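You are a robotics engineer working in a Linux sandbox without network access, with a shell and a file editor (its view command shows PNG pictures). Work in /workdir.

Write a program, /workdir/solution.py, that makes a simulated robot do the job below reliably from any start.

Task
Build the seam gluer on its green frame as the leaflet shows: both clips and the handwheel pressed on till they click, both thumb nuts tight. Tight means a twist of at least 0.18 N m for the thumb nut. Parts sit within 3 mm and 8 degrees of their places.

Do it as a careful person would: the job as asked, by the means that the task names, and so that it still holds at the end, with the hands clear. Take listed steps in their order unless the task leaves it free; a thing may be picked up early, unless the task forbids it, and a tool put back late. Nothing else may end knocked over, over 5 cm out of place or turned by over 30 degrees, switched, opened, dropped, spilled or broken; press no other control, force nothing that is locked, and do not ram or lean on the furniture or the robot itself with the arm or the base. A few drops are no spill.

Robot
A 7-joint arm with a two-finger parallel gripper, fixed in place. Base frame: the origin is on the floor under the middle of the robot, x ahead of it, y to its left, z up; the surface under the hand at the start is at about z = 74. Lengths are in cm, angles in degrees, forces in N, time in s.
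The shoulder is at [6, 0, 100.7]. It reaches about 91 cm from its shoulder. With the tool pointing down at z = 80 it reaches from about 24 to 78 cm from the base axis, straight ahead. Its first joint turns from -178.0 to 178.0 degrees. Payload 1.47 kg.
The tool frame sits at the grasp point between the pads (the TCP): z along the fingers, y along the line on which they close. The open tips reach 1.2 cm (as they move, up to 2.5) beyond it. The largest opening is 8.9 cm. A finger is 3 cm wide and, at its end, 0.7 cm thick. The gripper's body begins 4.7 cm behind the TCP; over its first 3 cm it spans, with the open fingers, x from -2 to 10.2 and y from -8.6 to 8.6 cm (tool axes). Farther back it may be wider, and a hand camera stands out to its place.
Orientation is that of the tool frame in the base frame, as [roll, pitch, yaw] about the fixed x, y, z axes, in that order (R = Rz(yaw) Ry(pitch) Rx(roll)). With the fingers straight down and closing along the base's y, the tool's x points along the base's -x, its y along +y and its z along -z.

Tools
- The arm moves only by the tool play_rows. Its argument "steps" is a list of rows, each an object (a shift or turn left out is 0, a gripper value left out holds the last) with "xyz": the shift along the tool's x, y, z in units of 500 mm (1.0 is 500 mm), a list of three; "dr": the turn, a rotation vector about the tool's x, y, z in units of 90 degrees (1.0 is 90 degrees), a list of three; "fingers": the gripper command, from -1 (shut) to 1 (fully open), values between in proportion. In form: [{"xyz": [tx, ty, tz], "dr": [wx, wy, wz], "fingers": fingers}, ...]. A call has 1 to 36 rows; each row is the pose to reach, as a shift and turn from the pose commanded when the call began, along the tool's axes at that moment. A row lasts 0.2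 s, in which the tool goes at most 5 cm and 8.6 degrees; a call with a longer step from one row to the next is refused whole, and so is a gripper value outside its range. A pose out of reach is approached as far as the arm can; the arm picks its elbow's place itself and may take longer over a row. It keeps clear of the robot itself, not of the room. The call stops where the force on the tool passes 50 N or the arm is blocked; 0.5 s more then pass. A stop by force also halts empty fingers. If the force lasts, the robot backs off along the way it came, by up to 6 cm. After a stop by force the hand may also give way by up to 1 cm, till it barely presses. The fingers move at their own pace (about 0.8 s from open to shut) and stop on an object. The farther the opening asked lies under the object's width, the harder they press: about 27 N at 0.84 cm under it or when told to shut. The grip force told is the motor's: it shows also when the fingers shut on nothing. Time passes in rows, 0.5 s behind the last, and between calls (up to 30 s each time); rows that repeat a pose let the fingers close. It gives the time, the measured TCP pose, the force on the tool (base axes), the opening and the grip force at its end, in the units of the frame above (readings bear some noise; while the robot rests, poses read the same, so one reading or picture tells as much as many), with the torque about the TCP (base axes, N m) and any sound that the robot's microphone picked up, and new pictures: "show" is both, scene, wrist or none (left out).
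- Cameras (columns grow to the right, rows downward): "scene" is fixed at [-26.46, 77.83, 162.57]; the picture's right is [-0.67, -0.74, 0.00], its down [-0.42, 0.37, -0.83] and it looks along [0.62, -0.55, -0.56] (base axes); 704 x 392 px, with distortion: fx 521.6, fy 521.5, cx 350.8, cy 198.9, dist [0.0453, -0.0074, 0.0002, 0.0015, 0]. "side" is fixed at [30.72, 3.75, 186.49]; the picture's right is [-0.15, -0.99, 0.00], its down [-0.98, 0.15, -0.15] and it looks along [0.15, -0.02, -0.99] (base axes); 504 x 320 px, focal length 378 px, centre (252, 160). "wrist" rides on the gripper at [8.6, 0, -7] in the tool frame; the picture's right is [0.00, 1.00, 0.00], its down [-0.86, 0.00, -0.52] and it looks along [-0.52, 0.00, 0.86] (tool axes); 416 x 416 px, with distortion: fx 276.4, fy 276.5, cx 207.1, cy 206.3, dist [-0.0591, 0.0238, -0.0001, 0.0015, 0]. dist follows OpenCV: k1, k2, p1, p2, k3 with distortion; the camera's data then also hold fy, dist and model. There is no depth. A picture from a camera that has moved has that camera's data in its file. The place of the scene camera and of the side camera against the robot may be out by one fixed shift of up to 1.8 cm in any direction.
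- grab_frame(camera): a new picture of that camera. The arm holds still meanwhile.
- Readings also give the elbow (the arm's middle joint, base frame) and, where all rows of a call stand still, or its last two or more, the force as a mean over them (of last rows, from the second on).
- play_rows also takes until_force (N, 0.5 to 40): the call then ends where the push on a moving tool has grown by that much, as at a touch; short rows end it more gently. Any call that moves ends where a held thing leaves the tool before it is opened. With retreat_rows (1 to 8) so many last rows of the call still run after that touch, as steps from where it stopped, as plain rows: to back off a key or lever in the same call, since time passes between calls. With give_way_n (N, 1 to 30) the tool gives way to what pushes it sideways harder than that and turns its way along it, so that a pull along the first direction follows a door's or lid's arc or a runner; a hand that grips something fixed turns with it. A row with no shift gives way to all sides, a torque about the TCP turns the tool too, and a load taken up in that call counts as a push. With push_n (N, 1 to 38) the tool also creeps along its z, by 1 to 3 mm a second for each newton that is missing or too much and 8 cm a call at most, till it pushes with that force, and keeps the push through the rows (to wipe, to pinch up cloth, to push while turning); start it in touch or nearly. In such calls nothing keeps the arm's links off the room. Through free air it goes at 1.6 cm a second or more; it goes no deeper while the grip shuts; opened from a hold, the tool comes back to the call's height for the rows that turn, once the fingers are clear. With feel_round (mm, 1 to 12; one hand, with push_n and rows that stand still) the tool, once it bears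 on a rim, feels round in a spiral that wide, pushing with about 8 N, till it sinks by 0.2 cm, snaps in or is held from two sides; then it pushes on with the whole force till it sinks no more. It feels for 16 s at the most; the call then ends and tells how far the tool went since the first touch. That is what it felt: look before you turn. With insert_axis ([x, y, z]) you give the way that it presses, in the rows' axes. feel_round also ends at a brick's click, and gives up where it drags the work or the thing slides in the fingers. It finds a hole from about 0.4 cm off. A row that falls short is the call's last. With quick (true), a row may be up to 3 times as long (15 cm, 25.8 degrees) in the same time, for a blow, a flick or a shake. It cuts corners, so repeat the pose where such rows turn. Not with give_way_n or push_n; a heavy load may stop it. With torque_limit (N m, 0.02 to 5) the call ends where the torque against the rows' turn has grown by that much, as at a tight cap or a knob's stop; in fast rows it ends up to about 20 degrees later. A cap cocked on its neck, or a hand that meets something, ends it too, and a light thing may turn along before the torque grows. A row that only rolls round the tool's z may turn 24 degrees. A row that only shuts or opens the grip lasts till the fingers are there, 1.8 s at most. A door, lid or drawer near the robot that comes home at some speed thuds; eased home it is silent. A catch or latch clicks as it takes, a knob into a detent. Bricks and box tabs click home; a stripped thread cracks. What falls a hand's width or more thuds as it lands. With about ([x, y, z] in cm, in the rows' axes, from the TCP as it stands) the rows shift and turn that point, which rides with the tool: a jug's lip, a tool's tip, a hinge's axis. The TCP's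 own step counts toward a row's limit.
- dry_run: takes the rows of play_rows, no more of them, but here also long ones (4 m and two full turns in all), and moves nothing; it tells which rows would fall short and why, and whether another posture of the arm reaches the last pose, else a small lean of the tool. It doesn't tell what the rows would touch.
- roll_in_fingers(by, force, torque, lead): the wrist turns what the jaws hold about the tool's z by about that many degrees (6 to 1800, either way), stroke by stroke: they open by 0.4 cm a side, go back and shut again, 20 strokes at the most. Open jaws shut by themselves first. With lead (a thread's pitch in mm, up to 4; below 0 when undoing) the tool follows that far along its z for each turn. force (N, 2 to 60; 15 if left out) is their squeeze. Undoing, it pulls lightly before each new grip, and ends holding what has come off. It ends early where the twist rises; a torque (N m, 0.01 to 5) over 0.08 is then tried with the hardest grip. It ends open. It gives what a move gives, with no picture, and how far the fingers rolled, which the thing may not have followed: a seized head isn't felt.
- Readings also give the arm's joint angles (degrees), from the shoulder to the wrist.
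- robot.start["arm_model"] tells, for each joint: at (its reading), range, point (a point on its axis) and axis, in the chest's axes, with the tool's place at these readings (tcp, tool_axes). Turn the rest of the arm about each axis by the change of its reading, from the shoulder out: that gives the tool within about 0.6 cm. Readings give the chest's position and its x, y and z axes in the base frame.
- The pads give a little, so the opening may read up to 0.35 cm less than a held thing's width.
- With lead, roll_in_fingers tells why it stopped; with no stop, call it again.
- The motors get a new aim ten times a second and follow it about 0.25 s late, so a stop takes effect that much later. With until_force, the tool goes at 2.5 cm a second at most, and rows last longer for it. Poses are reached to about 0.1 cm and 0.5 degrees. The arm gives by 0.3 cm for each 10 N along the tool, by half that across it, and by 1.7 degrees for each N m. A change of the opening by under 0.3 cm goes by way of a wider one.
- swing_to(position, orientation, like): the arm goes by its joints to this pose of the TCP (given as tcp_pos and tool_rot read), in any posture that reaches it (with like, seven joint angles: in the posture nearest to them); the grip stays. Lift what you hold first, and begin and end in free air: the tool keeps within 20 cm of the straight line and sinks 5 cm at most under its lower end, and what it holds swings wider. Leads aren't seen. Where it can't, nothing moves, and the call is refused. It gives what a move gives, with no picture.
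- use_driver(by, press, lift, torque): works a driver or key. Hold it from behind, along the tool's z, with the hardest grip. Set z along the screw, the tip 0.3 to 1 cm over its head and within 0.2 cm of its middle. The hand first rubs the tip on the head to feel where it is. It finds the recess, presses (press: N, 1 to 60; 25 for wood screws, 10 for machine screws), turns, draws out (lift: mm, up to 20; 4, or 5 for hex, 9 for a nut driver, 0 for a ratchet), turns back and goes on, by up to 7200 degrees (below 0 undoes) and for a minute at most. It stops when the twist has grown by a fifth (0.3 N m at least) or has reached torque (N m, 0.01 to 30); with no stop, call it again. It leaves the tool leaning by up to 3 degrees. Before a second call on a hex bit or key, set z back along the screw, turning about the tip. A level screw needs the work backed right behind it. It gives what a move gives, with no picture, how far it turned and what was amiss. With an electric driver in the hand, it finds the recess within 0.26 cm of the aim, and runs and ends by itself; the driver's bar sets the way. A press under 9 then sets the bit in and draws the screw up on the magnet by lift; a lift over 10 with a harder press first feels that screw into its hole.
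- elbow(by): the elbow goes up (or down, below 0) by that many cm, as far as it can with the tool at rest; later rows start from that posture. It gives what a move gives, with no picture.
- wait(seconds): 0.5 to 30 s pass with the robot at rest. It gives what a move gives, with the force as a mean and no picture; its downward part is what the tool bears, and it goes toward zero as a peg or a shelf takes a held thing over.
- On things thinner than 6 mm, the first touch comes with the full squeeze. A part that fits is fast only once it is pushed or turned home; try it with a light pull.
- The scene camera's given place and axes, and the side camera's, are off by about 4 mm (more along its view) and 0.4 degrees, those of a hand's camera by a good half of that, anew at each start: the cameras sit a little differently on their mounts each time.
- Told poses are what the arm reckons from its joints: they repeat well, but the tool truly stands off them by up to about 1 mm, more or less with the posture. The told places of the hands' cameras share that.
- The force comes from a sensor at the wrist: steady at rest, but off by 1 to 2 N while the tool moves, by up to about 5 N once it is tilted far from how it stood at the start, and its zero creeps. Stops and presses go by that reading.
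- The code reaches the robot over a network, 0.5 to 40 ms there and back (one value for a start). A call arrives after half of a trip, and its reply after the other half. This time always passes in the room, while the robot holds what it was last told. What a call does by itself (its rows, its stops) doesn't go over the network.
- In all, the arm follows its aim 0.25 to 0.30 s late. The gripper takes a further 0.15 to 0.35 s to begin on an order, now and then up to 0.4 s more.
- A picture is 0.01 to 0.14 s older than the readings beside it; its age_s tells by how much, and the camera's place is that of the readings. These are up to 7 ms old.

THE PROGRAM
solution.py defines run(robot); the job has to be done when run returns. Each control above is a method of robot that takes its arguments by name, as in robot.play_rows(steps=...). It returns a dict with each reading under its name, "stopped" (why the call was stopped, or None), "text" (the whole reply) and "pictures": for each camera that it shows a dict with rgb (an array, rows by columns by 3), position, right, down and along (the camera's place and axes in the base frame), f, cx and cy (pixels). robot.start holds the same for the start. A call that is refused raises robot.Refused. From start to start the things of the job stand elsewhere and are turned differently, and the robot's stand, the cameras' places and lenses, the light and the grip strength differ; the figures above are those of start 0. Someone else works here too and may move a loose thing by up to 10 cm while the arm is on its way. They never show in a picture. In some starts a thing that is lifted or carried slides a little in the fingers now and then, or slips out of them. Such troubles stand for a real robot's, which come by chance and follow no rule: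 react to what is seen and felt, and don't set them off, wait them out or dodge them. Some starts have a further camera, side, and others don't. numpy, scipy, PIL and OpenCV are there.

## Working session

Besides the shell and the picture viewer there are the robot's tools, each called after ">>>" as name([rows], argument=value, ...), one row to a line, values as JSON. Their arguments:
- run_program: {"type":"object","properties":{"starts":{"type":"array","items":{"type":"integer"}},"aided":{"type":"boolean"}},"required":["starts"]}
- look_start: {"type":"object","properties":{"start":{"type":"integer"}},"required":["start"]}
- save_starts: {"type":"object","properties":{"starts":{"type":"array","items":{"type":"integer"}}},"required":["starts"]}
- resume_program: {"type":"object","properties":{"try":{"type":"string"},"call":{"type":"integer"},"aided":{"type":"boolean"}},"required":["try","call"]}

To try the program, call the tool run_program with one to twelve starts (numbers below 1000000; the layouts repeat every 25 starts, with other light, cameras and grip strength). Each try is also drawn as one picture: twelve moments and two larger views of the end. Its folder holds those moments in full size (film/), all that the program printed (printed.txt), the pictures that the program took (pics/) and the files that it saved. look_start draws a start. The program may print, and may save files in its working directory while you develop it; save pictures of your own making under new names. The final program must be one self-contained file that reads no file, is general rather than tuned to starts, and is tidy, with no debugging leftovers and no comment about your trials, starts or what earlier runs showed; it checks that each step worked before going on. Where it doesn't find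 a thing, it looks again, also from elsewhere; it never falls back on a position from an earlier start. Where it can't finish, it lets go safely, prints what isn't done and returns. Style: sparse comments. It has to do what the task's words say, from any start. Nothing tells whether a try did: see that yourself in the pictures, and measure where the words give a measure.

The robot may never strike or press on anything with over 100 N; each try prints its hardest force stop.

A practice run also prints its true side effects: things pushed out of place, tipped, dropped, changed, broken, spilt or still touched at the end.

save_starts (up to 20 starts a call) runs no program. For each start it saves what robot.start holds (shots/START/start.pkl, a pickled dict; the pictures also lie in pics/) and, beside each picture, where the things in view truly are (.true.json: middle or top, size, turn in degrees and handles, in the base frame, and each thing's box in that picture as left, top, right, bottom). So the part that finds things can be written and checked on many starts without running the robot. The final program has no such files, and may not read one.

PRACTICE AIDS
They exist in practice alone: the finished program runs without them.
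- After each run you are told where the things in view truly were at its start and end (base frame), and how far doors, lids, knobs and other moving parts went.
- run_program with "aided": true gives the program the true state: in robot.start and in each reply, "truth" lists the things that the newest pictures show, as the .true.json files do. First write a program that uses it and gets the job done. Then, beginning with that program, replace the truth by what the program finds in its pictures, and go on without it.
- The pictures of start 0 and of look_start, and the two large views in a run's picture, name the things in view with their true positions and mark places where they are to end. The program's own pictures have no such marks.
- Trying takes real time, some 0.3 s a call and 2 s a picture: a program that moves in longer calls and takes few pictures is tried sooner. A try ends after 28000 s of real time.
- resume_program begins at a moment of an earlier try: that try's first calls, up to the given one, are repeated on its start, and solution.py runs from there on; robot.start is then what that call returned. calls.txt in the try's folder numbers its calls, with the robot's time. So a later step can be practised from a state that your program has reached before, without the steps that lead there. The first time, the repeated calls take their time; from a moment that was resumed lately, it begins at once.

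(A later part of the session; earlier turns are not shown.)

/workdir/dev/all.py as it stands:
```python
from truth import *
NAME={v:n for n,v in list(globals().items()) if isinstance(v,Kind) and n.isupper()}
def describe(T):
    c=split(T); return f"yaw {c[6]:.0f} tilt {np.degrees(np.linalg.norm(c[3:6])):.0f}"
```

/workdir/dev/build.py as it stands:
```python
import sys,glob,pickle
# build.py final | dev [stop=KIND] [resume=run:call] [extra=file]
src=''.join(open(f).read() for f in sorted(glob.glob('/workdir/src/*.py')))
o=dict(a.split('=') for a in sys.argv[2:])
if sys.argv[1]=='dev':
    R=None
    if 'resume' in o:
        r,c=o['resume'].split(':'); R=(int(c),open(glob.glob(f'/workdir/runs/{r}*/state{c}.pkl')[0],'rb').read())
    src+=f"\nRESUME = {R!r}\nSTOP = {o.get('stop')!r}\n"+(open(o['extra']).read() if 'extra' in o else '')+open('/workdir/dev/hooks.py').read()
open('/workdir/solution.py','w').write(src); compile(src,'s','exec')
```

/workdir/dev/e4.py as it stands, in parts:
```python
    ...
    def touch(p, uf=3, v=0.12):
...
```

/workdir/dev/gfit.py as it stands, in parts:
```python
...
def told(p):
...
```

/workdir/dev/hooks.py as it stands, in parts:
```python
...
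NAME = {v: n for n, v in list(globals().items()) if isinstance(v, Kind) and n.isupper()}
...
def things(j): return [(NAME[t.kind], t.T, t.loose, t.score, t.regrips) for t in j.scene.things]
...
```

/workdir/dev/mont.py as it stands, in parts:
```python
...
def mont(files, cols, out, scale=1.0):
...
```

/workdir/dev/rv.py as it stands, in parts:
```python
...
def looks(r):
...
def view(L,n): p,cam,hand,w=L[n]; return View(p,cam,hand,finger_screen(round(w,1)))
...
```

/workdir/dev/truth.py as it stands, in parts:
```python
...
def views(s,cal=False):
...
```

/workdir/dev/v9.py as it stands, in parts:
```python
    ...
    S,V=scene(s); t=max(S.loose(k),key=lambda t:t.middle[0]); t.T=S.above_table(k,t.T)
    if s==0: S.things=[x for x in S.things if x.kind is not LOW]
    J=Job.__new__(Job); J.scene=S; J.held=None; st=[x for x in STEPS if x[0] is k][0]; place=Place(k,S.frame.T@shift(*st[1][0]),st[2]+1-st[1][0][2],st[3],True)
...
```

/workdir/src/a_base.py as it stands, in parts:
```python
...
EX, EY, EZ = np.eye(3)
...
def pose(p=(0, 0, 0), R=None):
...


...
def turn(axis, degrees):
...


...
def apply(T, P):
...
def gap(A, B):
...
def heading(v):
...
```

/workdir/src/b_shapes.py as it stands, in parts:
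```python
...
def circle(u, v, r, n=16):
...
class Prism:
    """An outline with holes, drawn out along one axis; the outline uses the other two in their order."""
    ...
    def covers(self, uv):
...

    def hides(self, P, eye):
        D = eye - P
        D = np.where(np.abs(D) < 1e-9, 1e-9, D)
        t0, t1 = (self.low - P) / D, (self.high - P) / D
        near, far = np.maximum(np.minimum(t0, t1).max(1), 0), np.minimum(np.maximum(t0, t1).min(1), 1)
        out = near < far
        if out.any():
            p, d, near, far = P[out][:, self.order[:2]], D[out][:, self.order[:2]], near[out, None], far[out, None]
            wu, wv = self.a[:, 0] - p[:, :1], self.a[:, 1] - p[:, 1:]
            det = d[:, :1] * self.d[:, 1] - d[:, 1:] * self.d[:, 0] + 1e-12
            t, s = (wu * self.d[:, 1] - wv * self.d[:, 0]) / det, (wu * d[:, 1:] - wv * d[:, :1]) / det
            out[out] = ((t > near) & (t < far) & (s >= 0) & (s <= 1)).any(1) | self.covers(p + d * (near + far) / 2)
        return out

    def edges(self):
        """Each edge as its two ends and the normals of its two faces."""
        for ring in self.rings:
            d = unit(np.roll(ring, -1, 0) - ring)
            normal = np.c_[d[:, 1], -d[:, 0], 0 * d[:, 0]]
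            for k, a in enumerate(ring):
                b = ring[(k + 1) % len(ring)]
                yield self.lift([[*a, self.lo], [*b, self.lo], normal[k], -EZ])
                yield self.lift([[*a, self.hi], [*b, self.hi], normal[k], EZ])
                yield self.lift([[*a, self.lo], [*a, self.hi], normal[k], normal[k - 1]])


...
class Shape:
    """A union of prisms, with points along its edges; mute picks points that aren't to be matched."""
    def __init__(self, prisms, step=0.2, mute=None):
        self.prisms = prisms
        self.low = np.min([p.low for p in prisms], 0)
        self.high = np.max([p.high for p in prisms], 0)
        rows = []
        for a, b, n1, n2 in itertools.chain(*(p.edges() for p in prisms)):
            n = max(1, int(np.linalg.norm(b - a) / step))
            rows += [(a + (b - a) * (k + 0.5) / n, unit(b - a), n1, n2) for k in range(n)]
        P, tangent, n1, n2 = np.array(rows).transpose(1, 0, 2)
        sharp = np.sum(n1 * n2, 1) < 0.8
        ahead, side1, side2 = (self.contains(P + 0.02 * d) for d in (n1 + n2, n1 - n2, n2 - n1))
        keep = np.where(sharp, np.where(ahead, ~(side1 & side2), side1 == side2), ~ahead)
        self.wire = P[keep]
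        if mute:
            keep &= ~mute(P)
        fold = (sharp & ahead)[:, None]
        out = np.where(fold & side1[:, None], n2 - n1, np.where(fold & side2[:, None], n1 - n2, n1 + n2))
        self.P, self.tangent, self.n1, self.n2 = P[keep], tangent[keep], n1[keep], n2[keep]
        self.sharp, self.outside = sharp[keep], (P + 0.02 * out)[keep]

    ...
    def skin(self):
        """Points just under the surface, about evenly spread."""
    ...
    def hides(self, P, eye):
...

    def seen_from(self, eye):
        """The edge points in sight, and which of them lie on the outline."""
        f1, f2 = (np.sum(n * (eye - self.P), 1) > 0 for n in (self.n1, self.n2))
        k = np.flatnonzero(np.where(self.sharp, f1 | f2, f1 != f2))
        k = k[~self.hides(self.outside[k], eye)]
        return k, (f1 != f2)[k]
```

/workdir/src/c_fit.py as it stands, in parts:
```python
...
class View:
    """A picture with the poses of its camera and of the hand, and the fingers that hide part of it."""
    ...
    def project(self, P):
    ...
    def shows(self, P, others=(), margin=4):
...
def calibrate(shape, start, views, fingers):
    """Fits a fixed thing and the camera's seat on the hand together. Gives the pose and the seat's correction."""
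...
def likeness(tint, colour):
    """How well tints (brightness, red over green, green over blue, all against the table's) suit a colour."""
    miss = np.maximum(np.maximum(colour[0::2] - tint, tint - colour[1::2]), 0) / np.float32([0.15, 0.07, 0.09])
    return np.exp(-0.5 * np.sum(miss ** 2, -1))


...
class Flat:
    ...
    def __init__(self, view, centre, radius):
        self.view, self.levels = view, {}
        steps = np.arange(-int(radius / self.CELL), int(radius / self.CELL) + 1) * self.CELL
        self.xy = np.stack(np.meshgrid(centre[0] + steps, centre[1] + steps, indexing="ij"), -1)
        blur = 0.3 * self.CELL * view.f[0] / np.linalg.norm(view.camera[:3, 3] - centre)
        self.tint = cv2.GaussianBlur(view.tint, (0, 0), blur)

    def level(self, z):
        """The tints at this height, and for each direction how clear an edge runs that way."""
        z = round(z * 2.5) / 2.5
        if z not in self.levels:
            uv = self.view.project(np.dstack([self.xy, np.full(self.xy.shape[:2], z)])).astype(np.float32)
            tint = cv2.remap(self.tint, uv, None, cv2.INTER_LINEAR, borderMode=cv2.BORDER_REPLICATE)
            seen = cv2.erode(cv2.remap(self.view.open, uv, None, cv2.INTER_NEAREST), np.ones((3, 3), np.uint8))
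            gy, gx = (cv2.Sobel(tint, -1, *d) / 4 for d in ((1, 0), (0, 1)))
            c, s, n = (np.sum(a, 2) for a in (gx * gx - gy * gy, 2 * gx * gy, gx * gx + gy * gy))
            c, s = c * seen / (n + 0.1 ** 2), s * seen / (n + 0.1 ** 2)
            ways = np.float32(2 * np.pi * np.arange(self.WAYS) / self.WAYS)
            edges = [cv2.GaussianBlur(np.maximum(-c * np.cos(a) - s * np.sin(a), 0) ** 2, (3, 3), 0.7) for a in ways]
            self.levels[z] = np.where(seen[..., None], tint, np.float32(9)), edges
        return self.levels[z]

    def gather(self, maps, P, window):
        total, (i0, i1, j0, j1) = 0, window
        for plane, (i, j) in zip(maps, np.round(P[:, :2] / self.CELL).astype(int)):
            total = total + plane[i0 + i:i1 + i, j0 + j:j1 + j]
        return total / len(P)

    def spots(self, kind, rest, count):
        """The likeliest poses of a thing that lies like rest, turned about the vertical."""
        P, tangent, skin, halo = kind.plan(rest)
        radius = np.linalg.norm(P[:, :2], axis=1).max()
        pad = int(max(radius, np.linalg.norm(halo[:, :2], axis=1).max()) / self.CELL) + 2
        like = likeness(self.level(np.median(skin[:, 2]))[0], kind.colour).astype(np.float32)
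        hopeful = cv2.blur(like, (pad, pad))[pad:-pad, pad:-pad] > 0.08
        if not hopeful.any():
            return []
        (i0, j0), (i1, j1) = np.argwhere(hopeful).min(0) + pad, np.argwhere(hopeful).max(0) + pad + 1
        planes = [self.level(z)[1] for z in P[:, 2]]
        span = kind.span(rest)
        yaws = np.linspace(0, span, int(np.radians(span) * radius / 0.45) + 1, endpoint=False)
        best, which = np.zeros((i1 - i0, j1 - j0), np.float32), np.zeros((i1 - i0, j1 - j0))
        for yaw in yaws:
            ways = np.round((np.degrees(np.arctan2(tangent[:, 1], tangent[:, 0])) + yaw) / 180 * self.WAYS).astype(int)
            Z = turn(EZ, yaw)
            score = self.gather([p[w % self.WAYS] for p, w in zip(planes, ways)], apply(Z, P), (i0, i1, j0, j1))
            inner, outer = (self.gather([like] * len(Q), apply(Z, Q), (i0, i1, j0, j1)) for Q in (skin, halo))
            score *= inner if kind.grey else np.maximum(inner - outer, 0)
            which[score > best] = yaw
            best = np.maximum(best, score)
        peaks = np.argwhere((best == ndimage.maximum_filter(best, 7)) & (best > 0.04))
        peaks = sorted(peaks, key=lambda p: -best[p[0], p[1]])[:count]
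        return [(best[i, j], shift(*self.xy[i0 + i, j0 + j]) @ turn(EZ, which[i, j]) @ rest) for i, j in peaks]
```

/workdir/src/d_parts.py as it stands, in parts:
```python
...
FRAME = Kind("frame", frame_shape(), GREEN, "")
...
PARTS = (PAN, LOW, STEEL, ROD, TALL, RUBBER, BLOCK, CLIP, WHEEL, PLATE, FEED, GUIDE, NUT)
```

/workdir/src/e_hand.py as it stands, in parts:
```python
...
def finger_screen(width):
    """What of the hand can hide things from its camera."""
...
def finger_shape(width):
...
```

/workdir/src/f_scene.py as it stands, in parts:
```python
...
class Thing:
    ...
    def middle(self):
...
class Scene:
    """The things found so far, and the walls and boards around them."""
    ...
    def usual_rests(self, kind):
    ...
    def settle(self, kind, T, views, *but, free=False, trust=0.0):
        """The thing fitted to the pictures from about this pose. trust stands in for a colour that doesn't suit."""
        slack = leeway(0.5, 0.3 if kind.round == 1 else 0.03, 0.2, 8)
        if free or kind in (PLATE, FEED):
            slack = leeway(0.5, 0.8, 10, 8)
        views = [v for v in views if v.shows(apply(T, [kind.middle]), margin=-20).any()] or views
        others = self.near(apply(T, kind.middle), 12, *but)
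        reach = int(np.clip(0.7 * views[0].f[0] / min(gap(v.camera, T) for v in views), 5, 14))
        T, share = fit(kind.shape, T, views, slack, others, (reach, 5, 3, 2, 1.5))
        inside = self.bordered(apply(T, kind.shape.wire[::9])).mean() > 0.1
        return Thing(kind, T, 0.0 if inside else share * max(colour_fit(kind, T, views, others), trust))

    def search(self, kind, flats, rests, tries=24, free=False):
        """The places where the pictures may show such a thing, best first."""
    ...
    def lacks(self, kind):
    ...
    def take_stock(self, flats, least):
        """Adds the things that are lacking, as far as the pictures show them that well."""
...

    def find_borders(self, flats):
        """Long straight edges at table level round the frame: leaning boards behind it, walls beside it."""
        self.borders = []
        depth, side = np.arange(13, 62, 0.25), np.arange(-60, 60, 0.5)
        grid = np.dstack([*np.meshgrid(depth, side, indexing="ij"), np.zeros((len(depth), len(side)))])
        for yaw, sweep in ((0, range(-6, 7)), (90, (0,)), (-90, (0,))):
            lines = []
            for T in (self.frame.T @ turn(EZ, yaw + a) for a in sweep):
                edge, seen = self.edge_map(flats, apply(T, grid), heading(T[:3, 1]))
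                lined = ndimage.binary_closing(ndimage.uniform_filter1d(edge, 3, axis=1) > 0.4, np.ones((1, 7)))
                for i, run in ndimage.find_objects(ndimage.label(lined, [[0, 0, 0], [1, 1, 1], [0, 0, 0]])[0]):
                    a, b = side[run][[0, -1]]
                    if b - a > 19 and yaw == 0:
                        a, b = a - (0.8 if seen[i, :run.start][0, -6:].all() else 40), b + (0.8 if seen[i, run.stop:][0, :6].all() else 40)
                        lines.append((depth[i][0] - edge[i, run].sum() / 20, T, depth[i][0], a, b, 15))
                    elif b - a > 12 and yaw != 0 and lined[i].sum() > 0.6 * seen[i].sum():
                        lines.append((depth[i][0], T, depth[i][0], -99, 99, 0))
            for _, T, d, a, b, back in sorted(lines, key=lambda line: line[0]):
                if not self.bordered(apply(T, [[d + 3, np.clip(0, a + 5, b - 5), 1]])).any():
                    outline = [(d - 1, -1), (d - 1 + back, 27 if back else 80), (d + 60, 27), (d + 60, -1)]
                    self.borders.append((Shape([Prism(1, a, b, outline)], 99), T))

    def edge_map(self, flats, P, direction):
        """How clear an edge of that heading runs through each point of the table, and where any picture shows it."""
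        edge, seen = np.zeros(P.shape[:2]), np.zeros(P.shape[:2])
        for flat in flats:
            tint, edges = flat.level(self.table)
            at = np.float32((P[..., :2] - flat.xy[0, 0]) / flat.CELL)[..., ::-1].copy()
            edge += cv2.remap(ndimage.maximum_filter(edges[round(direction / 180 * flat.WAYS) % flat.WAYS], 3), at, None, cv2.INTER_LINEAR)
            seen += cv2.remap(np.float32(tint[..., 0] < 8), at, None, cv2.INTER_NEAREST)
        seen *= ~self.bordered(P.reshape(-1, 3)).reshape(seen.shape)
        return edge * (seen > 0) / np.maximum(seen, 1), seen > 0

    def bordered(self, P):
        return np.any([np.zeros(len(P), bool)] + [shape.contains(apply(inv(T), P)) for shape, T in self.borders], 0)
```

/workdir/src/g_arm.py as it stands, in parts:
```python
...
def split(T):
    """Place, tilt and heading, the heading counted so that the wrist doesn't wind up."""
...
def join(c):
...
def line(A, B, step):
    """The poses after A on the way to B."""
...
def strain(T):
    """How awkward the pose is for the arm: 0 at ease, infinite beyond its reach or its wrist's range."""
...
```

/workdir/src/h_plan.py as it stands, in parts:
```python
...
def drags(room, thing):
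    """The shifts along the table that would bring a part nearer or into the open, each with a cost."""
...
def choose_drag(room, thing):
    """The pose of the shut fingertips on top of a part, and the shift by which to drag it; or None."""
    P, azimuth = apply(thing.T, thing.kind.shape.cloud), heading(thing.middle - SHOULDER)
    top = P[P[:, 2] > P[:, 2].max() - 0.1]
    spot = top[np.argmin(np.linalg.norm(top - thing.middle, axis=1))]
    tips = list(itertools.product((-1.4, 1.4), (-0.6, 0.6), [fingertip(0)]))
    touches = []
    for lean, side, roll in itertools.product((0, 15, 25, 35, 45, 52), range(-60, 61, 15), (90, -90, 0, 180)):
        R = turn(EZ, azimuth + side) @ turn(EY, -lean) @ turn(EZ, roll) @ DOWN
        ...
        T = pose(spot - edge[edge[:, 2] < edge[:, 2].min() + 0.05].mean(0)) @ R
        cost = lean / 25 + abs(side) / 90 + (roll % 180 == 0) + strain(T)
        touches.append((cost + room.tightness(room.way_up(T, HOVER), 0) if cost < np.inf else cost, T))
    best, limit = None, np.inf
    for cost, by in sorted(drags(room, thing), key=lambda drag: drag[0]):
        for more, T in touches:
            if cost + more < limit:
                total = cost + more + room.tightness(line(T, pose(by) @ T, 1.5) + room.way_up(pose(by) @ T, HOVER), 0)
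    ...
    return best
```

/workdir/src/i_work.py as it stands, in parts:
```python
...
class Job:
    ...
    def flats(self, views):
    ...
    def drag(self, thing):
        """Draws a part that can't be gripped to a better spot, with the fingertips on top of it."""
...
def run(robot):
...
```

View /workdir/out/m.png

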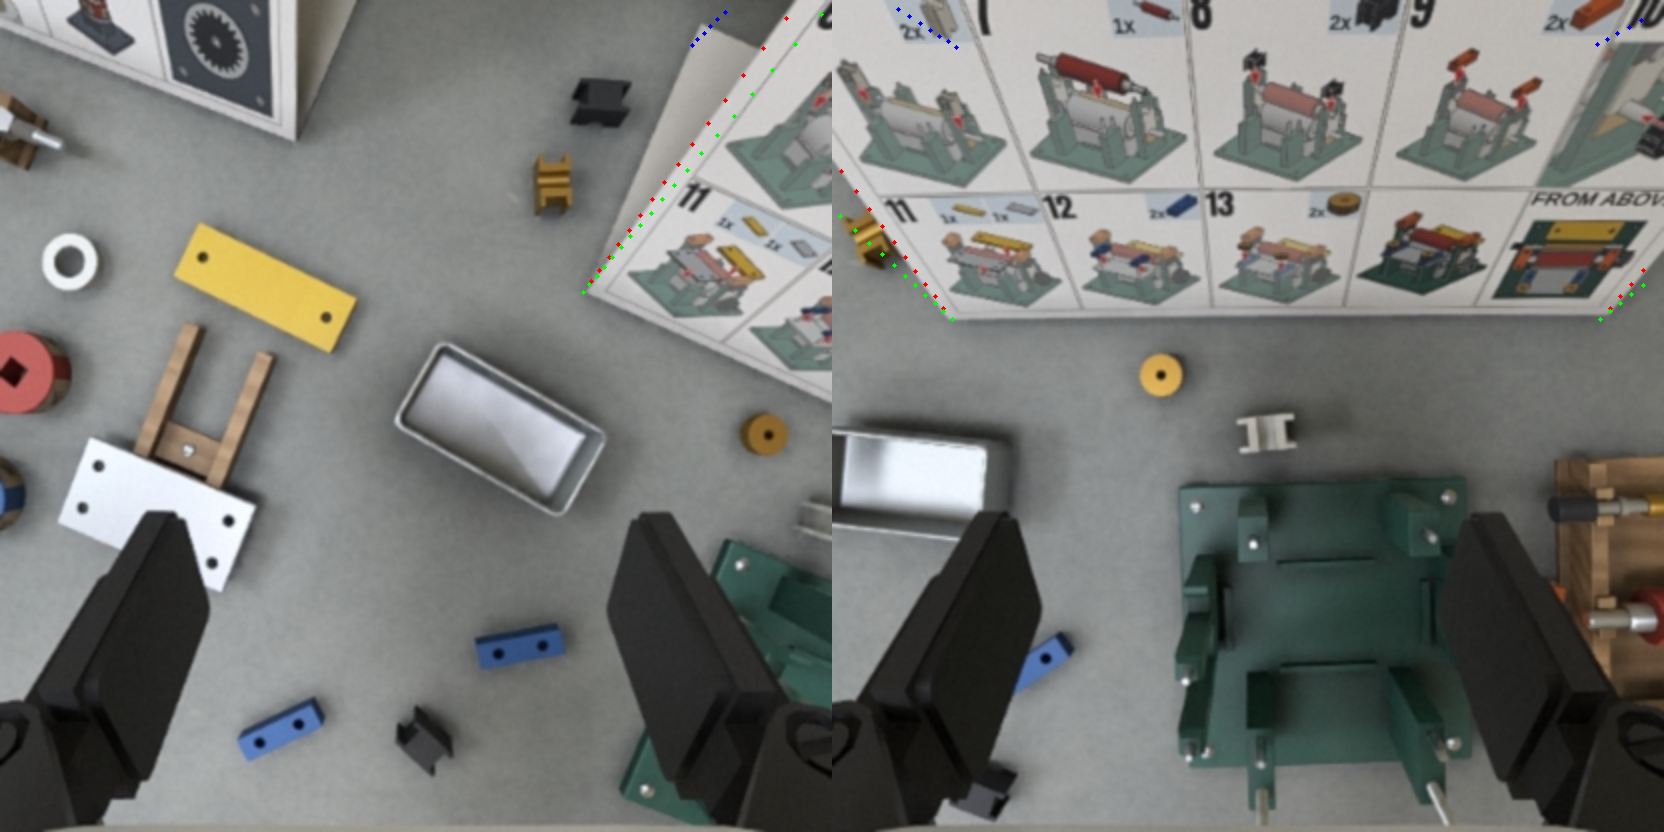

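```bash
cd /workdir; python - <<'E'
p='src/h_plan.py'; s=open(p).read()
s=s.replace("itertools.product((0, 15, 25, 35, 45, 52), range(-60, 61, 15), (90, -90, 0, 180)):","itertools.product((0, 15, 25, 33, 40, 45, 50), range(-50, 51, 10), range(0, 360, 30)):")
s=s.replace("(roll % 180 == 0) + strain(T)","abs(roll % 180 - 90) / 90 + strain(T)")
s=s.replace('''    best, limit = None, np.inf
    for cost, by in sorted(drags(room, thing), key=lambda drag: drag[0]):
        for more, T in touches:
''','''    best, limit = None, np.inf
    for cost, by in sorted(drags(room, thing), key=lambda drag: drag[0]):
        for more, T in sorted(touches, key=lambda touch: touch[0])[::3]:
''')
s=s.replace("key=lambda touch: touch[0])[::3]:","key=lambda touch: touch[0]):")
open(p,'w').write(s)
p='src/f_scene.py'; s=open(p).read()
s=s.replace("a, b = a - (0.8 if seen[i, :run.start][0, -6:].all() else 40), b + (0.8 if seen[i, run.stop:][0, :6].all() else 40)",
"a -= 0.4 if seen[i, :run.start][0, -6:].all() else 40\n                        b += 0.4 if seen[i, run.stop:][0, :6].all() else 40")
open(p,'w').write(s)
E
cd dev; sed -i 's/if x.kind is not LOW\]/if x.kind not in (LOW,PAN)]/' v9.py; OMP_NUM_THREADS=1 python v9.py
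```

```text
0 black pressure block [87.676 20.389 74.983] plan None 1s
    push [87.041 21.386 78.567] yaw 44 tilt 45 [ 0.68  -0.195 -0.707] by [-13.   0.   0.] then 1.5
10 yellow delivery plate [70.509 47.332 74.408] plan None 3s
    push [70.073 47.118 77.23 ] yaw 116 tilt 25 [ 0.379  0.187 -0.906] by [ 1.563 -8.863  0.   ] then None
6 feed table [40.423 38.464 74.333] plan 1.3 3s
    push [42.078 38.895 77.068] yaw 138 tilt 0 [ 0.  0. -1.] by [-0.868  4.924  0.   ] then 1.3
4 blue side guide [83.818 37.371 74.47 ] plan 6.1 1s
    push [82.847 37.126 77.282] yaw 106 tilt 40 [ 0.619  0.173 -0.766] by [-8.457 -3.078  0.   ] then 1.8
8 thumb nut [ 83.114 -39.519  74.658] plan 5.3 2s
    push [ 81.974 -38.735  77.535] yaw -127 tilt 40 [ 0.512 -0.388 -0.766] by [-6.5   11.258  0.   ] then 1.7
11 orange clip [ 82.127 -36.958  74.633] plan 3.7 1s
    push [ 81.033 -37.     77.943] yaw -106 tilt 40 [ 0.447 -0.462 -0.766] by [-9.959  8.356  0.   ] then 0.7
7 tall white bearing [83.463 32.068 76.019] plan 2.8 2s
    push [81.986 32.518 80.129] yaw 92 tilt 40 [ 0.642  0.028 -0.766] by [-9.959 -8.356  0.   ] then 7.2
```

```bash
cd /workdir; python dev/build.py dev
```

```text
(no output)
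```

>>> run_program(starts=[0,10,4,6,7,8], aided=true)

```text
start 0: the program did not end by itself; ended at 43 s after 33 calls; force stops 0; side effects: none; picture: runs/016_start0/film.png
truly, at the start (base frame, cm): low bronze bearing middle [36.7, 4.9, 74.9], turned -95.0 degrees; low bronze bearing middle [81.6, 21.3, 74.9], turned -66.0 degrees; tall white bearing middle [37.3, -12.2, 75.9], turned -20.0 degrees; tall white bearing middle [68.4, -3.3, 75.9], turned 4.0 degrees; black pressure block middle [46.1, 15.5, 75.0], turned 158.0 degrees; black pressure block middle [87.5, 20.4, 75.0], turned -162.0 degrees; steel paste roller middle [49.4, -31.3, 77.5], turned 0.0 degrees; red rubber roller middle [56.9, -30.2, 77.5], turned 0.0 degrees; brass metering rod middle [63.4, -29.1, 77.4], turned 0.0 degrees; paste pan middle [66.1, 18.9, 75.8], turned -98.0 degrees; feed table middle [53.3, 36.3, 75.7], turned -90.0 degrees; yellow delivery plate middle [68.9, 35.6, 74.4], turned -94.0 degrees; blue side guide middle [43.0, 24.2, 74.6], turned -131.0 degrees; blue side guide middle [53.9, 12.1, 74.6], turned 33.0 degrees; orange clip middle [39.3, -5.9, 74.7], turned 158.0 degrees; thumb nut middle [72.1, 3.0, 74.7], turned 4.0 degrees
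truly, at the end (base frame, cm): low bronze bearing middle [36.7, 4.9, 74.9], turned -95.0 degrees; low bronze bearing middle [81.6, 21.3, 74.9], turned -66.0 degrees; tall white bearing middle [37.3, -12.2, 75.9], turned -20.0 degrees; tall white bearing middle [68.4, -3.3, 75.9], turned 4.0 degrees; black pressure block middle [46.1, 15.5, 75.0], turned 158.0 degrees; black pressure block middle [87.5, 20.4, 75.0], turned -162.0 degrees; steel paste roller middle [49.4, -31.3, 77.5], turned 0.0 degrees; red rubber roller middle [56.9, -30.2, 77.5], turned 0.0 degrees; brass metering rod middle [63.4, -29.1, 77.4], turned 0.0 degrees; paste pan middle [66.1, 18.9, 75.8], turned -98.0 degrees; feed table middle [53.3, 36.3, 75.7], turned -90.0 degrees; yellow delivery plate middle [68.9, 35.6, 74.4], turned -94.0 degrees; blue side guide middle [43.0, 24.2, 74.6], turned -131.0 degrees; blue side guide middle [53.9, 12.1, 74.6], turned 33.0 degrees; orange clip middle [39.3, -5.9, 74.7], turned 158.0 degrees; thumb nut middle [72.1, 3.0, 74.7], turned 4.0 degrees

start 10: the simulator could not run this start; take another

start 4: the simulator could not run this start; take another

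start 6: the program did not end by itself; ended at 41 s after 33 calls; force stops 0; side effects: none; picture: runs/016_start6/film.png
truly, at the start (base frame, cm): low bronze bearing middle [55.8, 14.8, 74.9], turned -155.0 degrees; low bronze bearing middle [72.3, 13.6, 74.9], turned -34.0 degrees; tall white bearing middle [37.7, 0.6, 75.9], turned -4.0 degrees; tall white bearing middle [71.6, 24.8, 75.9], turned 179.0 degrees; black pressure block middle [48.2, 11.9, 75.0], turned -68.0 degrees; black pressure block middle [77.6, 22.0, 75.0], turned -147.0 degrees; steel paste roller middle [49.4, -31.3, 77.5], turned 0.0 degrees; red rubber roller middle [56.9, -30.2, 77.5], turned 0.0 degrees; brass metering rod middle [63.4, -29.1, 77.4], turned 0.0 degrees; paste pan middle [64.3, 13.2, 75.8], turned 95.0 degrees; feed table middle [40.4, 38.4, 74.3], turned -76.0 degrees; yellow delivery plate middle [63.2, 29.6, 75.2], turned -89.0 degrees; blue side guide middle [46.0, 27.1, 74.6], turned 144.0 degrees; blue side guide middle [86.0, 32.3, 74.6], turned 140.0 degrees; orange clip middle [66.0, -47.6, 74.7], turned -48.0 degrees; thumb nut middle [76.5, -35.5, 74.7], turned 133.0 degrees
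truly, at the end (base frame, cm): low bronze bearing middle [55.8, 14.8, 74.9], turned -155.0 degrees; low bronze bearing middle [72.3, 13.6, 74.9], turned -34.0 degrees; tall white bearing middle [37.7, 0.6, 75.9], turned -4.0 degrees; tall white bearing middle [71.6, 24.8, 75.9], turned 179.0 degrees; black pressure block middle [48.2, 11.9, 75.0], turned -68.0 degrees; black pressure block middle [77.6, 22.0, 75.0], turned -147.0 degrees; steel paste roller middle [49.4, -31.3, 77.5], turned 0.0 degrees; red rubber roller middle [56.9, -30.2, 77.5], turned 0.0 degrees; brass metering rod middle [63.4, -29.1, 77.4], turned 0.0 degrees; paste pan middle [64.3, 13.2, 75.8], turned 95.0 degrees; feed table middle [40.4, 38.4, 74.3], turned -76.0 degrees; yellow delivery plate middle [63.2, 29.6, 75.2], turned -89.0 degrees; blue side guide middle [46.0, 27.1, 74.6], turned 144.0 degrees; blue side guide middle [86.0, 32.3, 74.6], turned 140.0 degrees; orange clip middle [66.0, -47.6, 74.7], turned -48.0 degrees; thumb nut middle [76.5, -35.5, 74.7], turned 133.0 degrees

start 7: the simulator could not run this start; take another

start 8: the simulator could not run this start; take another
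```

```bash
cd /workdir; ls runs | tail -7; cat runs/016_start0/printed.txt; tail -5 runs/016_start0/log.txt; tail -3 runs/016_start6/log.txt; ls runs/016_start10 runs/016_start4; free -m; grep -n "END\|SURVEY\|MOUNT PAN" runs/015_start*/log.txt | cut -c1-200
```

```text
015_start3
016_start0
016_start10
016_start4
016_start6
016_start7
016_start8
   #29 look
   #30 t41 play 11  -> [ 5.73  5.69 21.96] yaw 44.3 tilt [-7.1  7.1] F[-0.5 -0.2 -0.1] w8.88 q[  6  -9  79 -39] 
   #31 look
   #32 t43 play 8  -> [ 0.02  8.99 19.98] yaw 89.3 tilt [0.  0.1] F[-0.1 -0.5  0.2] w8.88 q[ 13  -2  61 -84] 
   #33 look
   #31 look
   #32 t41 play 8  -> [ 0.02  9.05 19.99] yaw 89.9 tilt [-0.2 -0.1] F[-0.3  0.1 -0.4] w8.88 q[ 14  -3  60 -85] 
   #33 look
runs/016_start10:
log.txt
looks.pkl
pics
printed.txt
solution.py

runs/016_start4:
log.txt
looks.pkl
pics
printed.txt
solution.py
               total        used        free      shared  buff/cache   available
Mem:            3984         260        3818          13          59        3723
Swap:              0           0           0
runs/015_start1/log.txt:34:SURVEY frame [56.93 -1.88 73.82] corr [-0.04  0.12 -0.06] [(-2, array([ 19. , -20.3]), 23.3), (-90, array([ 45.25, -99.  ]), 99.0)] 
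runs/015_start1/log.txt:57:== MOUNT PAN (0, 0, 1.0) after call 33 real 150 robot 64
runs/015_start1/log.txt:456:END real 1439s robot 860 cpu 580
runs/015_start3/log.txt:34:SURVEY frame [57.   -1.71 73.97] corr [-0.11 -0.16  0.52] [(2, array([ 19.25, -25.3 ]), 17.8), (-90, array([ 45.5, -99. ]), 99.0)] 
runs/015_start3/log.txt:58:== MOUNT PAN (0, 0, 1.0) after call 33 real 145 robot 66
runs/015_start3/log.txt:588:END real 1608s robot 1470 cpu 139
```

```bash
cd /workdir; dmesg 2>/dev/null | tail -3; cat > dev/v11.py <<'E'
from rv import *
import resource,sys
for r in sys.argv[1:]:
    L=looks(r); views=[view(L,n) for n in L if n<34]; t0=time.time()
    J=Job.__new__(Job); S=J.scene=Scene(74.0)
    T=S.search(FRAME,J.flats(views[:10]),S.usual_rests(FRAME),tries=3)[0].T; T=pose(T[:3,3])@turn(EZ,heading(T[:3,0]))
    S.things=[Thing(FRAME,T)]; S.frame=S.things[0]; S.find_borders(J.flats(views[:10])); t1=time.time()
    import glob,json
    raw=[View(L[n][0],told(L[n][0]),L[n][2],finger_screen(round(L[n][3],1))) for n in L if n<34]
    showing=[v for v in raw if v.shows(apply(T,[FRAME.middle]),margin=30).all()]
    S.frame.T,C=calibrate(FRAME.shape,T,showing,finger_shape(8.88)); S.table=S.frame.T[2,3]
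    for v in raw: v.camera=v.camera@C
    t2=time.time(); F=J.flats(raw); S.take_stock(F,.55); S.take_stock(F,.35)
    print(r,f'{t1-t0:.0f} {t2-t1:.0f} {time.time()-t2:.0f}s mem',resource.getrusage(0).ru_maxrss//1024,'table',round(S.table,2),[(round(heading(T[:3,0])),s.low[:2].tolist(),round(float(s.high[1]),1)) for s,T in S.borders])
    print('   ',' '.join(f'{NAME[t.kind][:3]}({t.middle[0]:.1f},{t.middle[1]:.1f}){t.score*100:.0f}' for t in S.things[1:]),'LACK',[NAME[k] for k in PARTS if S.lacks(k)],flush=True)
E
cd dev; OMP_NUM_THREADS=1 python v11.py 016_start0
```

```text
016_start0 5 3 81s mem 1785 table 73.97 [(-2, [17.5, -18.4], 24.4), (-91, [45.75, -99.0], 99.0)]
    RUB(56.9,-30.2)64 PAN(66.1,18.9)68 PLA(68.9,35.6)83 FEE(53.3,36.3)84 CLI(39.4,-5.9)85 CLI(55.9,-20.3)79 GUI(43.1,24.2)84 GUI(53.9,12.2)81 LOW(36.7,4.9)72 LOW(81.6,21.3)71 NUT(73.0,-33.0)81 NUT(72.1,3.0)79 ROD(63.4,-29.2)58 RES(57.5,36.3)77 TAL(68.5,-3.3)72 TAL(37.3,-12.2)64 BLO(87.6,20.4)76 BLO(46.1,15.5)74 WHE(71.2,-41.3)70 STE(49.5,-31.3)52 LACK []
```

```bash
cd /workdir; python - <<'E'
p='src/c_fit.py'; s=open(p).read()
a=s.index('    def level(self, z):'); b=s.index('    def gather(')
s=s[:a]+'''    @functools.lru_cache(4)
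    def tints(self, z):
        """The picture laid out at this height, and where it shows anything."""
        uv = self.view.project(np.dstack([self.xy, np.full(self.xy.shape[:2], z)])[::2, ::2]).astype(np.float32)
        uv = cv2.warpAffine(uv, np.float32([[2, 0, 0], [0, 2, 0]]), self.xy.shape[1::-1])
        tint = cv2.remap(self.tint, uv, None, cv2.INTER_LINEAR, borderMode=cv2.BORDER_REPLICATE)
        return tint, cv2.erode(cv2.remap(self.view.open, uv, None, cv2.INTER_NEAREST), np.ones((3, 3), np.uint8))

    @functools.lru_cache(20)
    def edges(self, z):
        """For each direction, how clear an edge runs that way at this height."""
        tint, seen = self.tints(z)
        gy, gx = (cv2.Sobel(tint, -1, *d, scale=0.25) for d in ((1, 0), (0, 1)))
        xx, xy, yy = (cv2.transform(a, np.ones((1, 3))) for a in (gx * gx, gx * gy, gy * gy))
        c, s = np.float32([yy - xx, -2 * xy]) * (seen / (xx + yy + 0.1 ** 2))
        ways = np.float32(2 * np.pi * np.arange(self.WAYS) / self.WAYS)
        return [cv2.GaussianBlur(np.maximum(c * np.cos(a) + s * np.sin(a), 0) ** 2, (3, 3), 0.7) for a in ways]

'''+s[b:]
s=s.replace("self.view, self.levels = view, {}","self.view = view")
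s=s.replace('''        like = likeness(self.level(np.median(skin[:, 2]))[0], kind.colour).astype(np.float32)
''','''        tint, seen = self.tints(np.median(skin[:, 2]))
        like = likeness(tint, kind.colour) * seen
''')
s=s.replace("planes = [self.level(z)[1] for z in P[:, 2]]","planes = [self.edges(round(z * 2.5) / 2.5) for z in P[:, 2]]")
s=s.replace('''    miss = np.maximum(np.maximum(colour[0::2] - tint, tint - colour[1::2]), 0) / np.float32([0.15, 0.07, 0.09])
    return np.exp(-0.5 * np.sum(miss ** 2, -1))''','''    misses = [(t - np.clip(t, low, high)) * sharpness
              for t, low, high, sharpness in zip(cv2.split(tint), colour[0::2], colour[1::2], (6.7, 14.3, 11.1))]
    return np.exp(-0.5 * sum(miss * miss for miss in misses))''')
open(p,'w').write(s)
p='src/f_scene.py'; s=open(p).read()
a=s.index('    def find_borders'); b=s.index('    def bordered')
s=s[:a]+'''    def find_borders(self, flats):
        """Long straight edges at table level round the frame: leaning boards behind it, walls beside it."""
        self.borders = []
        depth, side = np.arange(13, 62, 0.25), np.arange(-60, 60, 0.5)
        grid = np.dstack([*np.meshgrid(depth, side, indexing="ij"), np.zeros((len(depth), len(side)))])
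        for yaw, swings in ((0, range(-6, 7)), (90, (0,)), (-90, (0,))):
            lines = []
            for T in (self.frame.T @ turn(EZ, yaw + a) for a in swings):
                edge, seen = self.edge_map(flats, apply(T, grid), heading(T[:3, 1]))
                lined = ndimage.binary_closing(ndimage.uniform_filter1d(edge, 3, axis=1) > 0.4, np.ones((1, 7)))
                for i, run in ndimage.find_objects(ndimage.label(lined, [[0, 0, 0], [1, 1, 1], [0, 0, 0]])[0]):
                    a, b = side[run][[0, -1]]
                    if b - a > 19 and yaw == 0:
                        a -= 0.4 if seen[i, :run.start][0, -6:].all() else 40
                        b += 0.4 if seen[i, run.stop:][0, :6].all() else 40
                        lines.append((depth[i][0] - edge[i, run].sum() / 20, T, depth[i][0], a, b, 15))
                    elif b - a > 12 and yaw != 0 and lined[i].sum() > 0.6 * seen[i].sum():
                        lines.append((depth[i][0], T, depth[i][0], -99, 99, 0))
            for _, T, d, a, b, back in sorted(lines, key=lambda line: line[0]):
                if not self.bordered(apply(T, [[d + 3, np.clip(0, a + 5, b - 5), 1]])).any():
                    outline = [(d - 1, -1), (d - 1 + back, 27 if back else 80), (d + 60, 27), (d + 60, -1)]
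                    self.borders.append((Shape([Prism(1, a, b, outline)], 99), T))

    def edge_map(self, flats, P, direction):
        """How clear an edge of that heading runs through each point of the table, and where any picture shows it."""
        edge, seen = np.zeros(P.shape[:2]), np.zeros(P.shape[:2])
        for flat in flats:
            plane = flat.edges(self.table)[round(direction / 180 * flat.WAYS) % flat.WAYS]
            at = np.float32((P[..., :2] - flat.xy[0, 0]) / flat.CELL)[..., ::-1].copy()
            edge += cv2.remap(cv2.dilate(plane, np.ones((3, 3), np.uint8)), at, None, cv2.INTER_LINEAR)
            seen += cv2.remap(flat.tints(self.table)[1], at, None, cv2.INTER_NEAREST)
        seen *= ~self.bordered(P.reshape(-1, 3)).reshape(seen.shape)
        return edge * (seen > 0) / np.maximum(seen, 1), seen > 0

'''+s[b:]
open(p,'w').write(s)
E
cd dev; OMP_NUM_THREADS=1 python -m cProfile -o /tmp/prof v11.py 016_start0; python -c "
import pstats; pstats.Stats('/tmp/prof').sort_stats('cumtime').print_stats(28)" | cut -c1-130 | tail -32
```

```text
016_start0 5 3 100s mem 530 table 73.97 [(-2, [17.5, -18.4], 24.4), (-91, [45.75, -99.0], 99.0)]
    RUB(56.9,-30.2)64 PAN(66.1,18.9)68 PLA(68.9,35.6)83 FEE(53.3,36.3)84 CLI(39.4,-5.9)85 CLI(55.9,-20.3)79 GUI(43.1,24.2)84 GUI(53.9,12.2)81 LOW(36.7,4.9)72 LOW(81.6,21.3)71 NUT(73.0,-33.0)81 NUT(72.1,3.0)79 ROD(63.4,-29.2)58 RES(57.5,36.3)77 TAL(68.5,-3.3)72 TAL(37.3,-12.2)64 BLO(87.6,20.4)76 BLO(46.1,15.5)74 WHE(71.2,-41.3)70 STE(49.5,-31.3)52 LACK []

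   ncalls  tottime  percall  cumtime  percall filename:lineno(function)
    408/1    0.010    0.000  110.368  110.368 {built-in method builtins.exec}
        1    0.001    0.001  110.368  110.368 v11.py:1(<module>)
       16    0.021    0.001  105.225    6.577 f_scene:61(search)
        2    0.002    0.001  100.389   50.195 f_scene:149(take_stock)
      694    0.034    0.000   83.503    0.120 f_scene:49(settle)
      694    0.554    0.001   72.653    0.105 <string>:112(fit)
    23340    0.161    0.000   67.051    0.003 <string>:100(residuals)
    27888    0.815    0.000   54.124    0.002 <string>:56(edges)
   132669    0.945    0.000   42.445    0.000 <string>:118(hides)
   832864   20.044    0.000   41.419    0.000 <string>:44(hides)
    39156    1.116    0.000   33.968    0.001 <string>:48(shows)
      314    1.052    0.003   21.217    0.068 <string>:213(spots)
    22907    2.496    0.000   21.197    0.001 <string>:75(match)
  3175917   21.047    0.000   21.047    0.000 {method 'reduce' of 'numpy.ufunc' objects}
    27907    0.522    0.000   16.670    0.001 <string>:124(seen_from)
    22907    6.143    0.000   16.324    0.001 <string>:65(slopes)
    45825   12.452    0.000   12.582    0.000 <string>:207(gather)
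   190911    5.634    0.000   10.243    0.000 <string>:30(project)
    76485    9.241    0.000    9.241    0.000 {remap}
      681    0.179    0.000    9.108    0.013 <string>:165(colour_fit)
   833894    0.313    0.000    8.607    0.000 {method 'max' of 'numpy.ndarray' objects}
   833278    0.297    0.000    8.374    0.000 {method 'min' of 'numpy.ndarray' objects}
    23556    0.701    0.000    7.446    0.000 <string>:94(pull)
     1045    1.437    0.001    5.314    0.005 <string>:197(edges)
    45825    0.038    0.000    5.170    0.000 <string>:232(<genexpr>)
     1499    0.038    0.000    4.017    0.003 <string>:189(tints)
```

```bash
cd /workdir; python - <<'E'
p='src/b_shapes.py'; s=open(p).read()
a=s.index('    def hides(self, P, eye):\n        D = eye - P'); b=s.index('    def edges(self):')
s=s[:a]+'''    def cuts(self, P, D, near, far):
        """Which of the rays P + t D meet it while they are in its box, from t = near to far."""
        p, d, near, far = P[:, self.order[:2]], D[:, self.order[:2]], near[:, None], far[:, None]
        wu, wv = self.a[:, 0] - p[:, :1], self.a[:, 1] - p[:, 1:]
        det = d[:, :1] * self.d[:, 1] - d[:, 1:] * self.d[:, 0] + 1e-12
        t, s = (wu * self.d[:, 1] - wv * self.d[:, 0]) / det, (wu * d[:, 1:] - wv * d[:, :1]) / det
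        return ((t > near) & (t < far) & (s >= 0) & (s <= 1)).any(1) | self.covers(p + d * (near + far) / 2)

'''+s[b:]
a=s.index('    def hides(self, P, eye):\n        out = np.zeros'); b=s.index('    def seen_from')
s=s[:a]+'''    def hides(self, P, eye):
        D, near, far = eye - P + 1e-9, 0.0, 1.0
        for k in range(3):
            t0, t1 = (self.boxes[:, :, k, None] - P[:, k]) / D[:, k]
            near, far = np.maximum(near, np.minimum(t0, t1)), np.minimum(far, np.maximum(t0, t1))
        crossed = near < far
        out = crossed[self.plain].any(0)
        for i in np.flatnonzero(crossed.any(1) & ~self.plain):
            k = np.flatnonzero(crossed[i] & ~out)
            out[k] = self.prisms[i].cuts(P[k], D[k], near[i, k], far[i, k])
        return out

'''+s[b:]
s=s.replace('''        self.low = np.min([p.low for p in prisms], 0)
        self.high = np.max([p.high for p in prisms], 0)
''','''        self.boxes = np.array([[p.low for p in prisms], [p.high for p in prisms]])
        self.plain = np.array([len(p.a) == 4 and not p.d.prod(1).any() for p in prisms])
        self.low, self.high = self.boxes[0].min(0), self.boxes[1].max(0)
''')
open(p,'w').write(s)
p='src/f_scene.py'; s=open(p).read()
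s=s.replace('''        views = [v for v in views if v.shows(apply(T, [kind.middle]), margin=-20).any()] or views
        others = self.near(apply(T, kind.middle), 12, *but)
''','''        others, P = self.near(apply(T, kind.middle), 12, *but), apply(T, kind.shape.wire[::23]) + 0.2 * EZ
        if len(views) > 1:
            worth = [v.shows(P, others).mean() / gap(v.camera, T) for v in views]
            views = [views[k] for k in np.argsort(worth)[-5:] if worth[k] > 0] or views[:1]
''')
open(p,'w').write(s)
E
cd dev; export OMP_NUM_THREADS=1; (python v11.py 016_start0 016_start6 015_start1 > o1 2>&1 & python v11.py 016_start10 016_start4 015_start3 > o2 2>&1; wait; cat o1 o2)
```

```text
016_start0 5 2 53s mem 527 table 73.97 [(-2, [17.5, -18.4], 24.4), (-90, [46.0, -99.0], 99.0)]
    RUB(56.9,-30.2)65 PAN(66.1,18.9)68 PLA(68.9,35.6)83 FEE(53.3,36.3)84 CLI(39.4,-5.9)86 CLI(55.9,-20.3)79 GUI(43.1,24.2)84 GUI(53.9,12.2)80 LOW(36.7,4.9)73 LOW(81.6,21.3)71 NUT(73.0,-33.0)80 NUT(72.1,3.0)78 ROD(63.4,-29.2)58 RES(57.5,36.3)77 TAL(68.5,-3.3)71 TAL(37.3,-12.2)60 BLO(87.6,20.4)76 BLO(46.1,15.5)74 WHE(71.2,-41.3)70 STE(49.5,-31.3)54 LACK []
016_start6 4 2 44s mem 706 table 73.94 [(0, [20.25, -21.9], 21.4), (-90, [46.25, -99.0], 99.0)]
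    RUB(56.8,-30.3)71 PAN(64.3,13.2)75 PLA(63.3,29.5)89 FEE(40.4,38.4)81 CLI(65.9,-47.8)87 CLI(40.1,-22.4)84 GUI(86.1,32.1)90 GUI(46.0,27.1)84 LOW(55.9,14.8)80 LOW(72.3,13.6)75 NUT(76.5,-35.7)83 NUT(73.3,0.3)79 ROD(63.3,-29.2)66 STE(49.4,-31.4)60 RES(57.6,36.2)71 TAL(37.7,0.7)82 TAL(71.7,24.7)73 BLO(77.7,21.9)81 BLO(48.2,11.9)79 WHE(71.1,-41.5)77 LACK []
015_start1 5 2 54s mem 791 table 73.83 [(-2, [18.75, -19.9], 22.9), (-90, [45.25, -99.0], 99.0)]
    RUB(56.8,-25.4)61 PAN(69.1,28.2)72 PLA(64.2,40.9)84 FEE(53.4,41.1)77 CLI(71.3,-25.4)80 CLI(54.9,-40.1)78 GUI(32.6,23.2)80 GUI(54.1,15.4)77 LOW(38.7,3.5)73 LOW(57.9,28.7)71 NUT(78.2,-39.2)75 ROD(63.4,-24.3)58 STE(49.3,-26.5)58 TAL(68.9,0.8)73 TAL(52.0,25.9)73 BLO(44.7,13.4)73 BLO(66.3,16.3)72 WHE(71.1,-36.5)63 NUT(63.3,-14.9)68 LACK []
016_start10 5 2 45s mem 531 table 74.0 [(-3, [15.75, -20.4], 22.4), (-90, [45.5, -99.0], 99.0)]
    RUB(56.9,-20.3)65 PAN(68.1,26.0)73 PLA(70.5,47.3)77 FEE(53.3,46.3)92 CLI(62.7,-7.9)78 CLI(46.2,-35.8)69 GUI(43.3,20.1)78 GUI(52.9,19.4)78 LOW(34.6,39.9)78 LOW(39.3,34.9)76 NUT(44.9,-7.2)75 NUT(78.7,-39.4)74 ROD(63.4,-19.2)60 STE(49.4,-21.3)58 RES(57.5,46.3)73 TAL(68.0,13.9)77 TAL(42.6,11.9)74 BLO(68.6,37.2)76 BLO(55.6,27.6)66 WHE(71.2,-31.5)64 LACK []
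016_start4 5 2 50s mem 701 table 73.89 [(0, [20.25, -21.4], 21.4), (-90, [45.0, -99.0], 99.0)]
    RUB(56.9,-20.4)69 PAN(71.4,21.3)68 PLA(70.1,41.5)82 FEE(53.4,46.2)79 CLI(62.5,-36.7)68 GUI(42.9,17.6)80 GUI(83.8,37.4)79 LOW(55.5,23.7)76 LOW(54.3,34.5)70 NUT(70.8,-7.8)74 NUT(57.4,-29.8)69 ROD(63.4,-19.3)61 STE(49.3,-21.5)59 RES(57.6,46.2)65 TAL(61.0,30.2)77 TAL(36.9,30.1)70 BLO(37.3,12.5)74 BLO(69.7,3.5)59 CLI(75.2,-36.1)52 WHE(71.1,-31.5)52 LACK []
015_start3 5 2 49s mem 752 table 73.99 [(2, [19.5, -24.9], 17.9), (-90, [45.5, -99.0], 99.0)]
    RUB(56.9,-25.3)70 PAN(59.6,18.7)70 PLA(65.5,42.4)72 FEE(53.4,41.3)86 CLI(72.4,-4.4)86 CLI(71.5,-21.1)85 GUI(73.5,3.1)83 GUI(67.0,7.8)78 LOW(39.3,21.1)81 LOW(65.7,25.8)78 NUT(34.6,-14.7)83 NUT(58.3,-41.9)79 ROD(63.4,-24.2)70 STE(49.4,-26.3)61 RES(57.5,41.3)82 TAL(45.7,33.7)80 TAL(32.6,26.3)79 BLO(79.5,30.6)81 BLO(49.0,20.3)78 WHE(71.2,-36.4)74 LACK []
```

```bash
cd /workdir; sed -i 's/np.arange(-60, 60, 0.5)/np.arange(-80, 80, 0.5)/' src/f_scene.py; cat > dev/v12.py <<'E'
from rv import *
import sys
ims=[]
for r in sys.argv[1:]:
    L=looks(r); views=[view(L,n) for n in L if n<22]
    J=Job.__new__(Job); S=J.scene=Scene(74.0); F=J.flats(views[:10])
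    T=S.search(FRAME,F,S.usual_rests(FRAME),tries=3)[0].T; T=pose(T[:3,3])@turn(EZ,heading(T[:3,0]))
    S.things=[Thing(FRAME,T)]; S.frame=S.things[0]; S.find_borders(F)
    print(r,[(round(heading(T[:3,0])),s.low[:2].tolist(),round(float(s.high[1]),1)) for s,T in S.borders])
    v=views[5]; im=v.rgb[:,:,::-1].astype(np.uint8).copy()
    for s,T in S.borders:
        Q=apply(T,np.linspace((s.low[0]+1,s.low[1],0),(s.low[0]+1,s.high[1],0),80))
        for u in v.project(Q[v.shows(Q)]): cv2.circle(im,tuple(u.astype(int).tolist()),1,(0,0,255),-1)
    ims.append(im)
mont(ims,3,'../out/m.png')
E
cd dev; OMP_NUM_THREADS=1 python v12.py 016_start0 016_start6 015_start1 016_start10 016_start4 015_start3
```

```text
016_start0 [(-2, [17.5, -18.4], 24.4), (-2, [18.25, 44.6], 104.5), (-90, [46.0, -99.0], 99.0)]
016_start6 [(0, [20.25, -21.9], 21.4), (0, [20.5, 44.1], 104.0), (-90, [46.25, -99.0], 99.0)]
015_start1 [(-2, [18.75, -19.9], 22.9), (-90, [45.25, -99.0], 99.0)]
016_start10 [(-3, [15.75, -20.4], 22.4), (-90, [45.5, -99.0], 99.0)]
016_start4 [(0, [20.25, -21.4], 21.4), (-90, [45.0, -99.0], 99.0)]
015_start3 [(2, [19.5, -24.9], 17.9), (-90, [45.5, -99.0], 99.0)]
```

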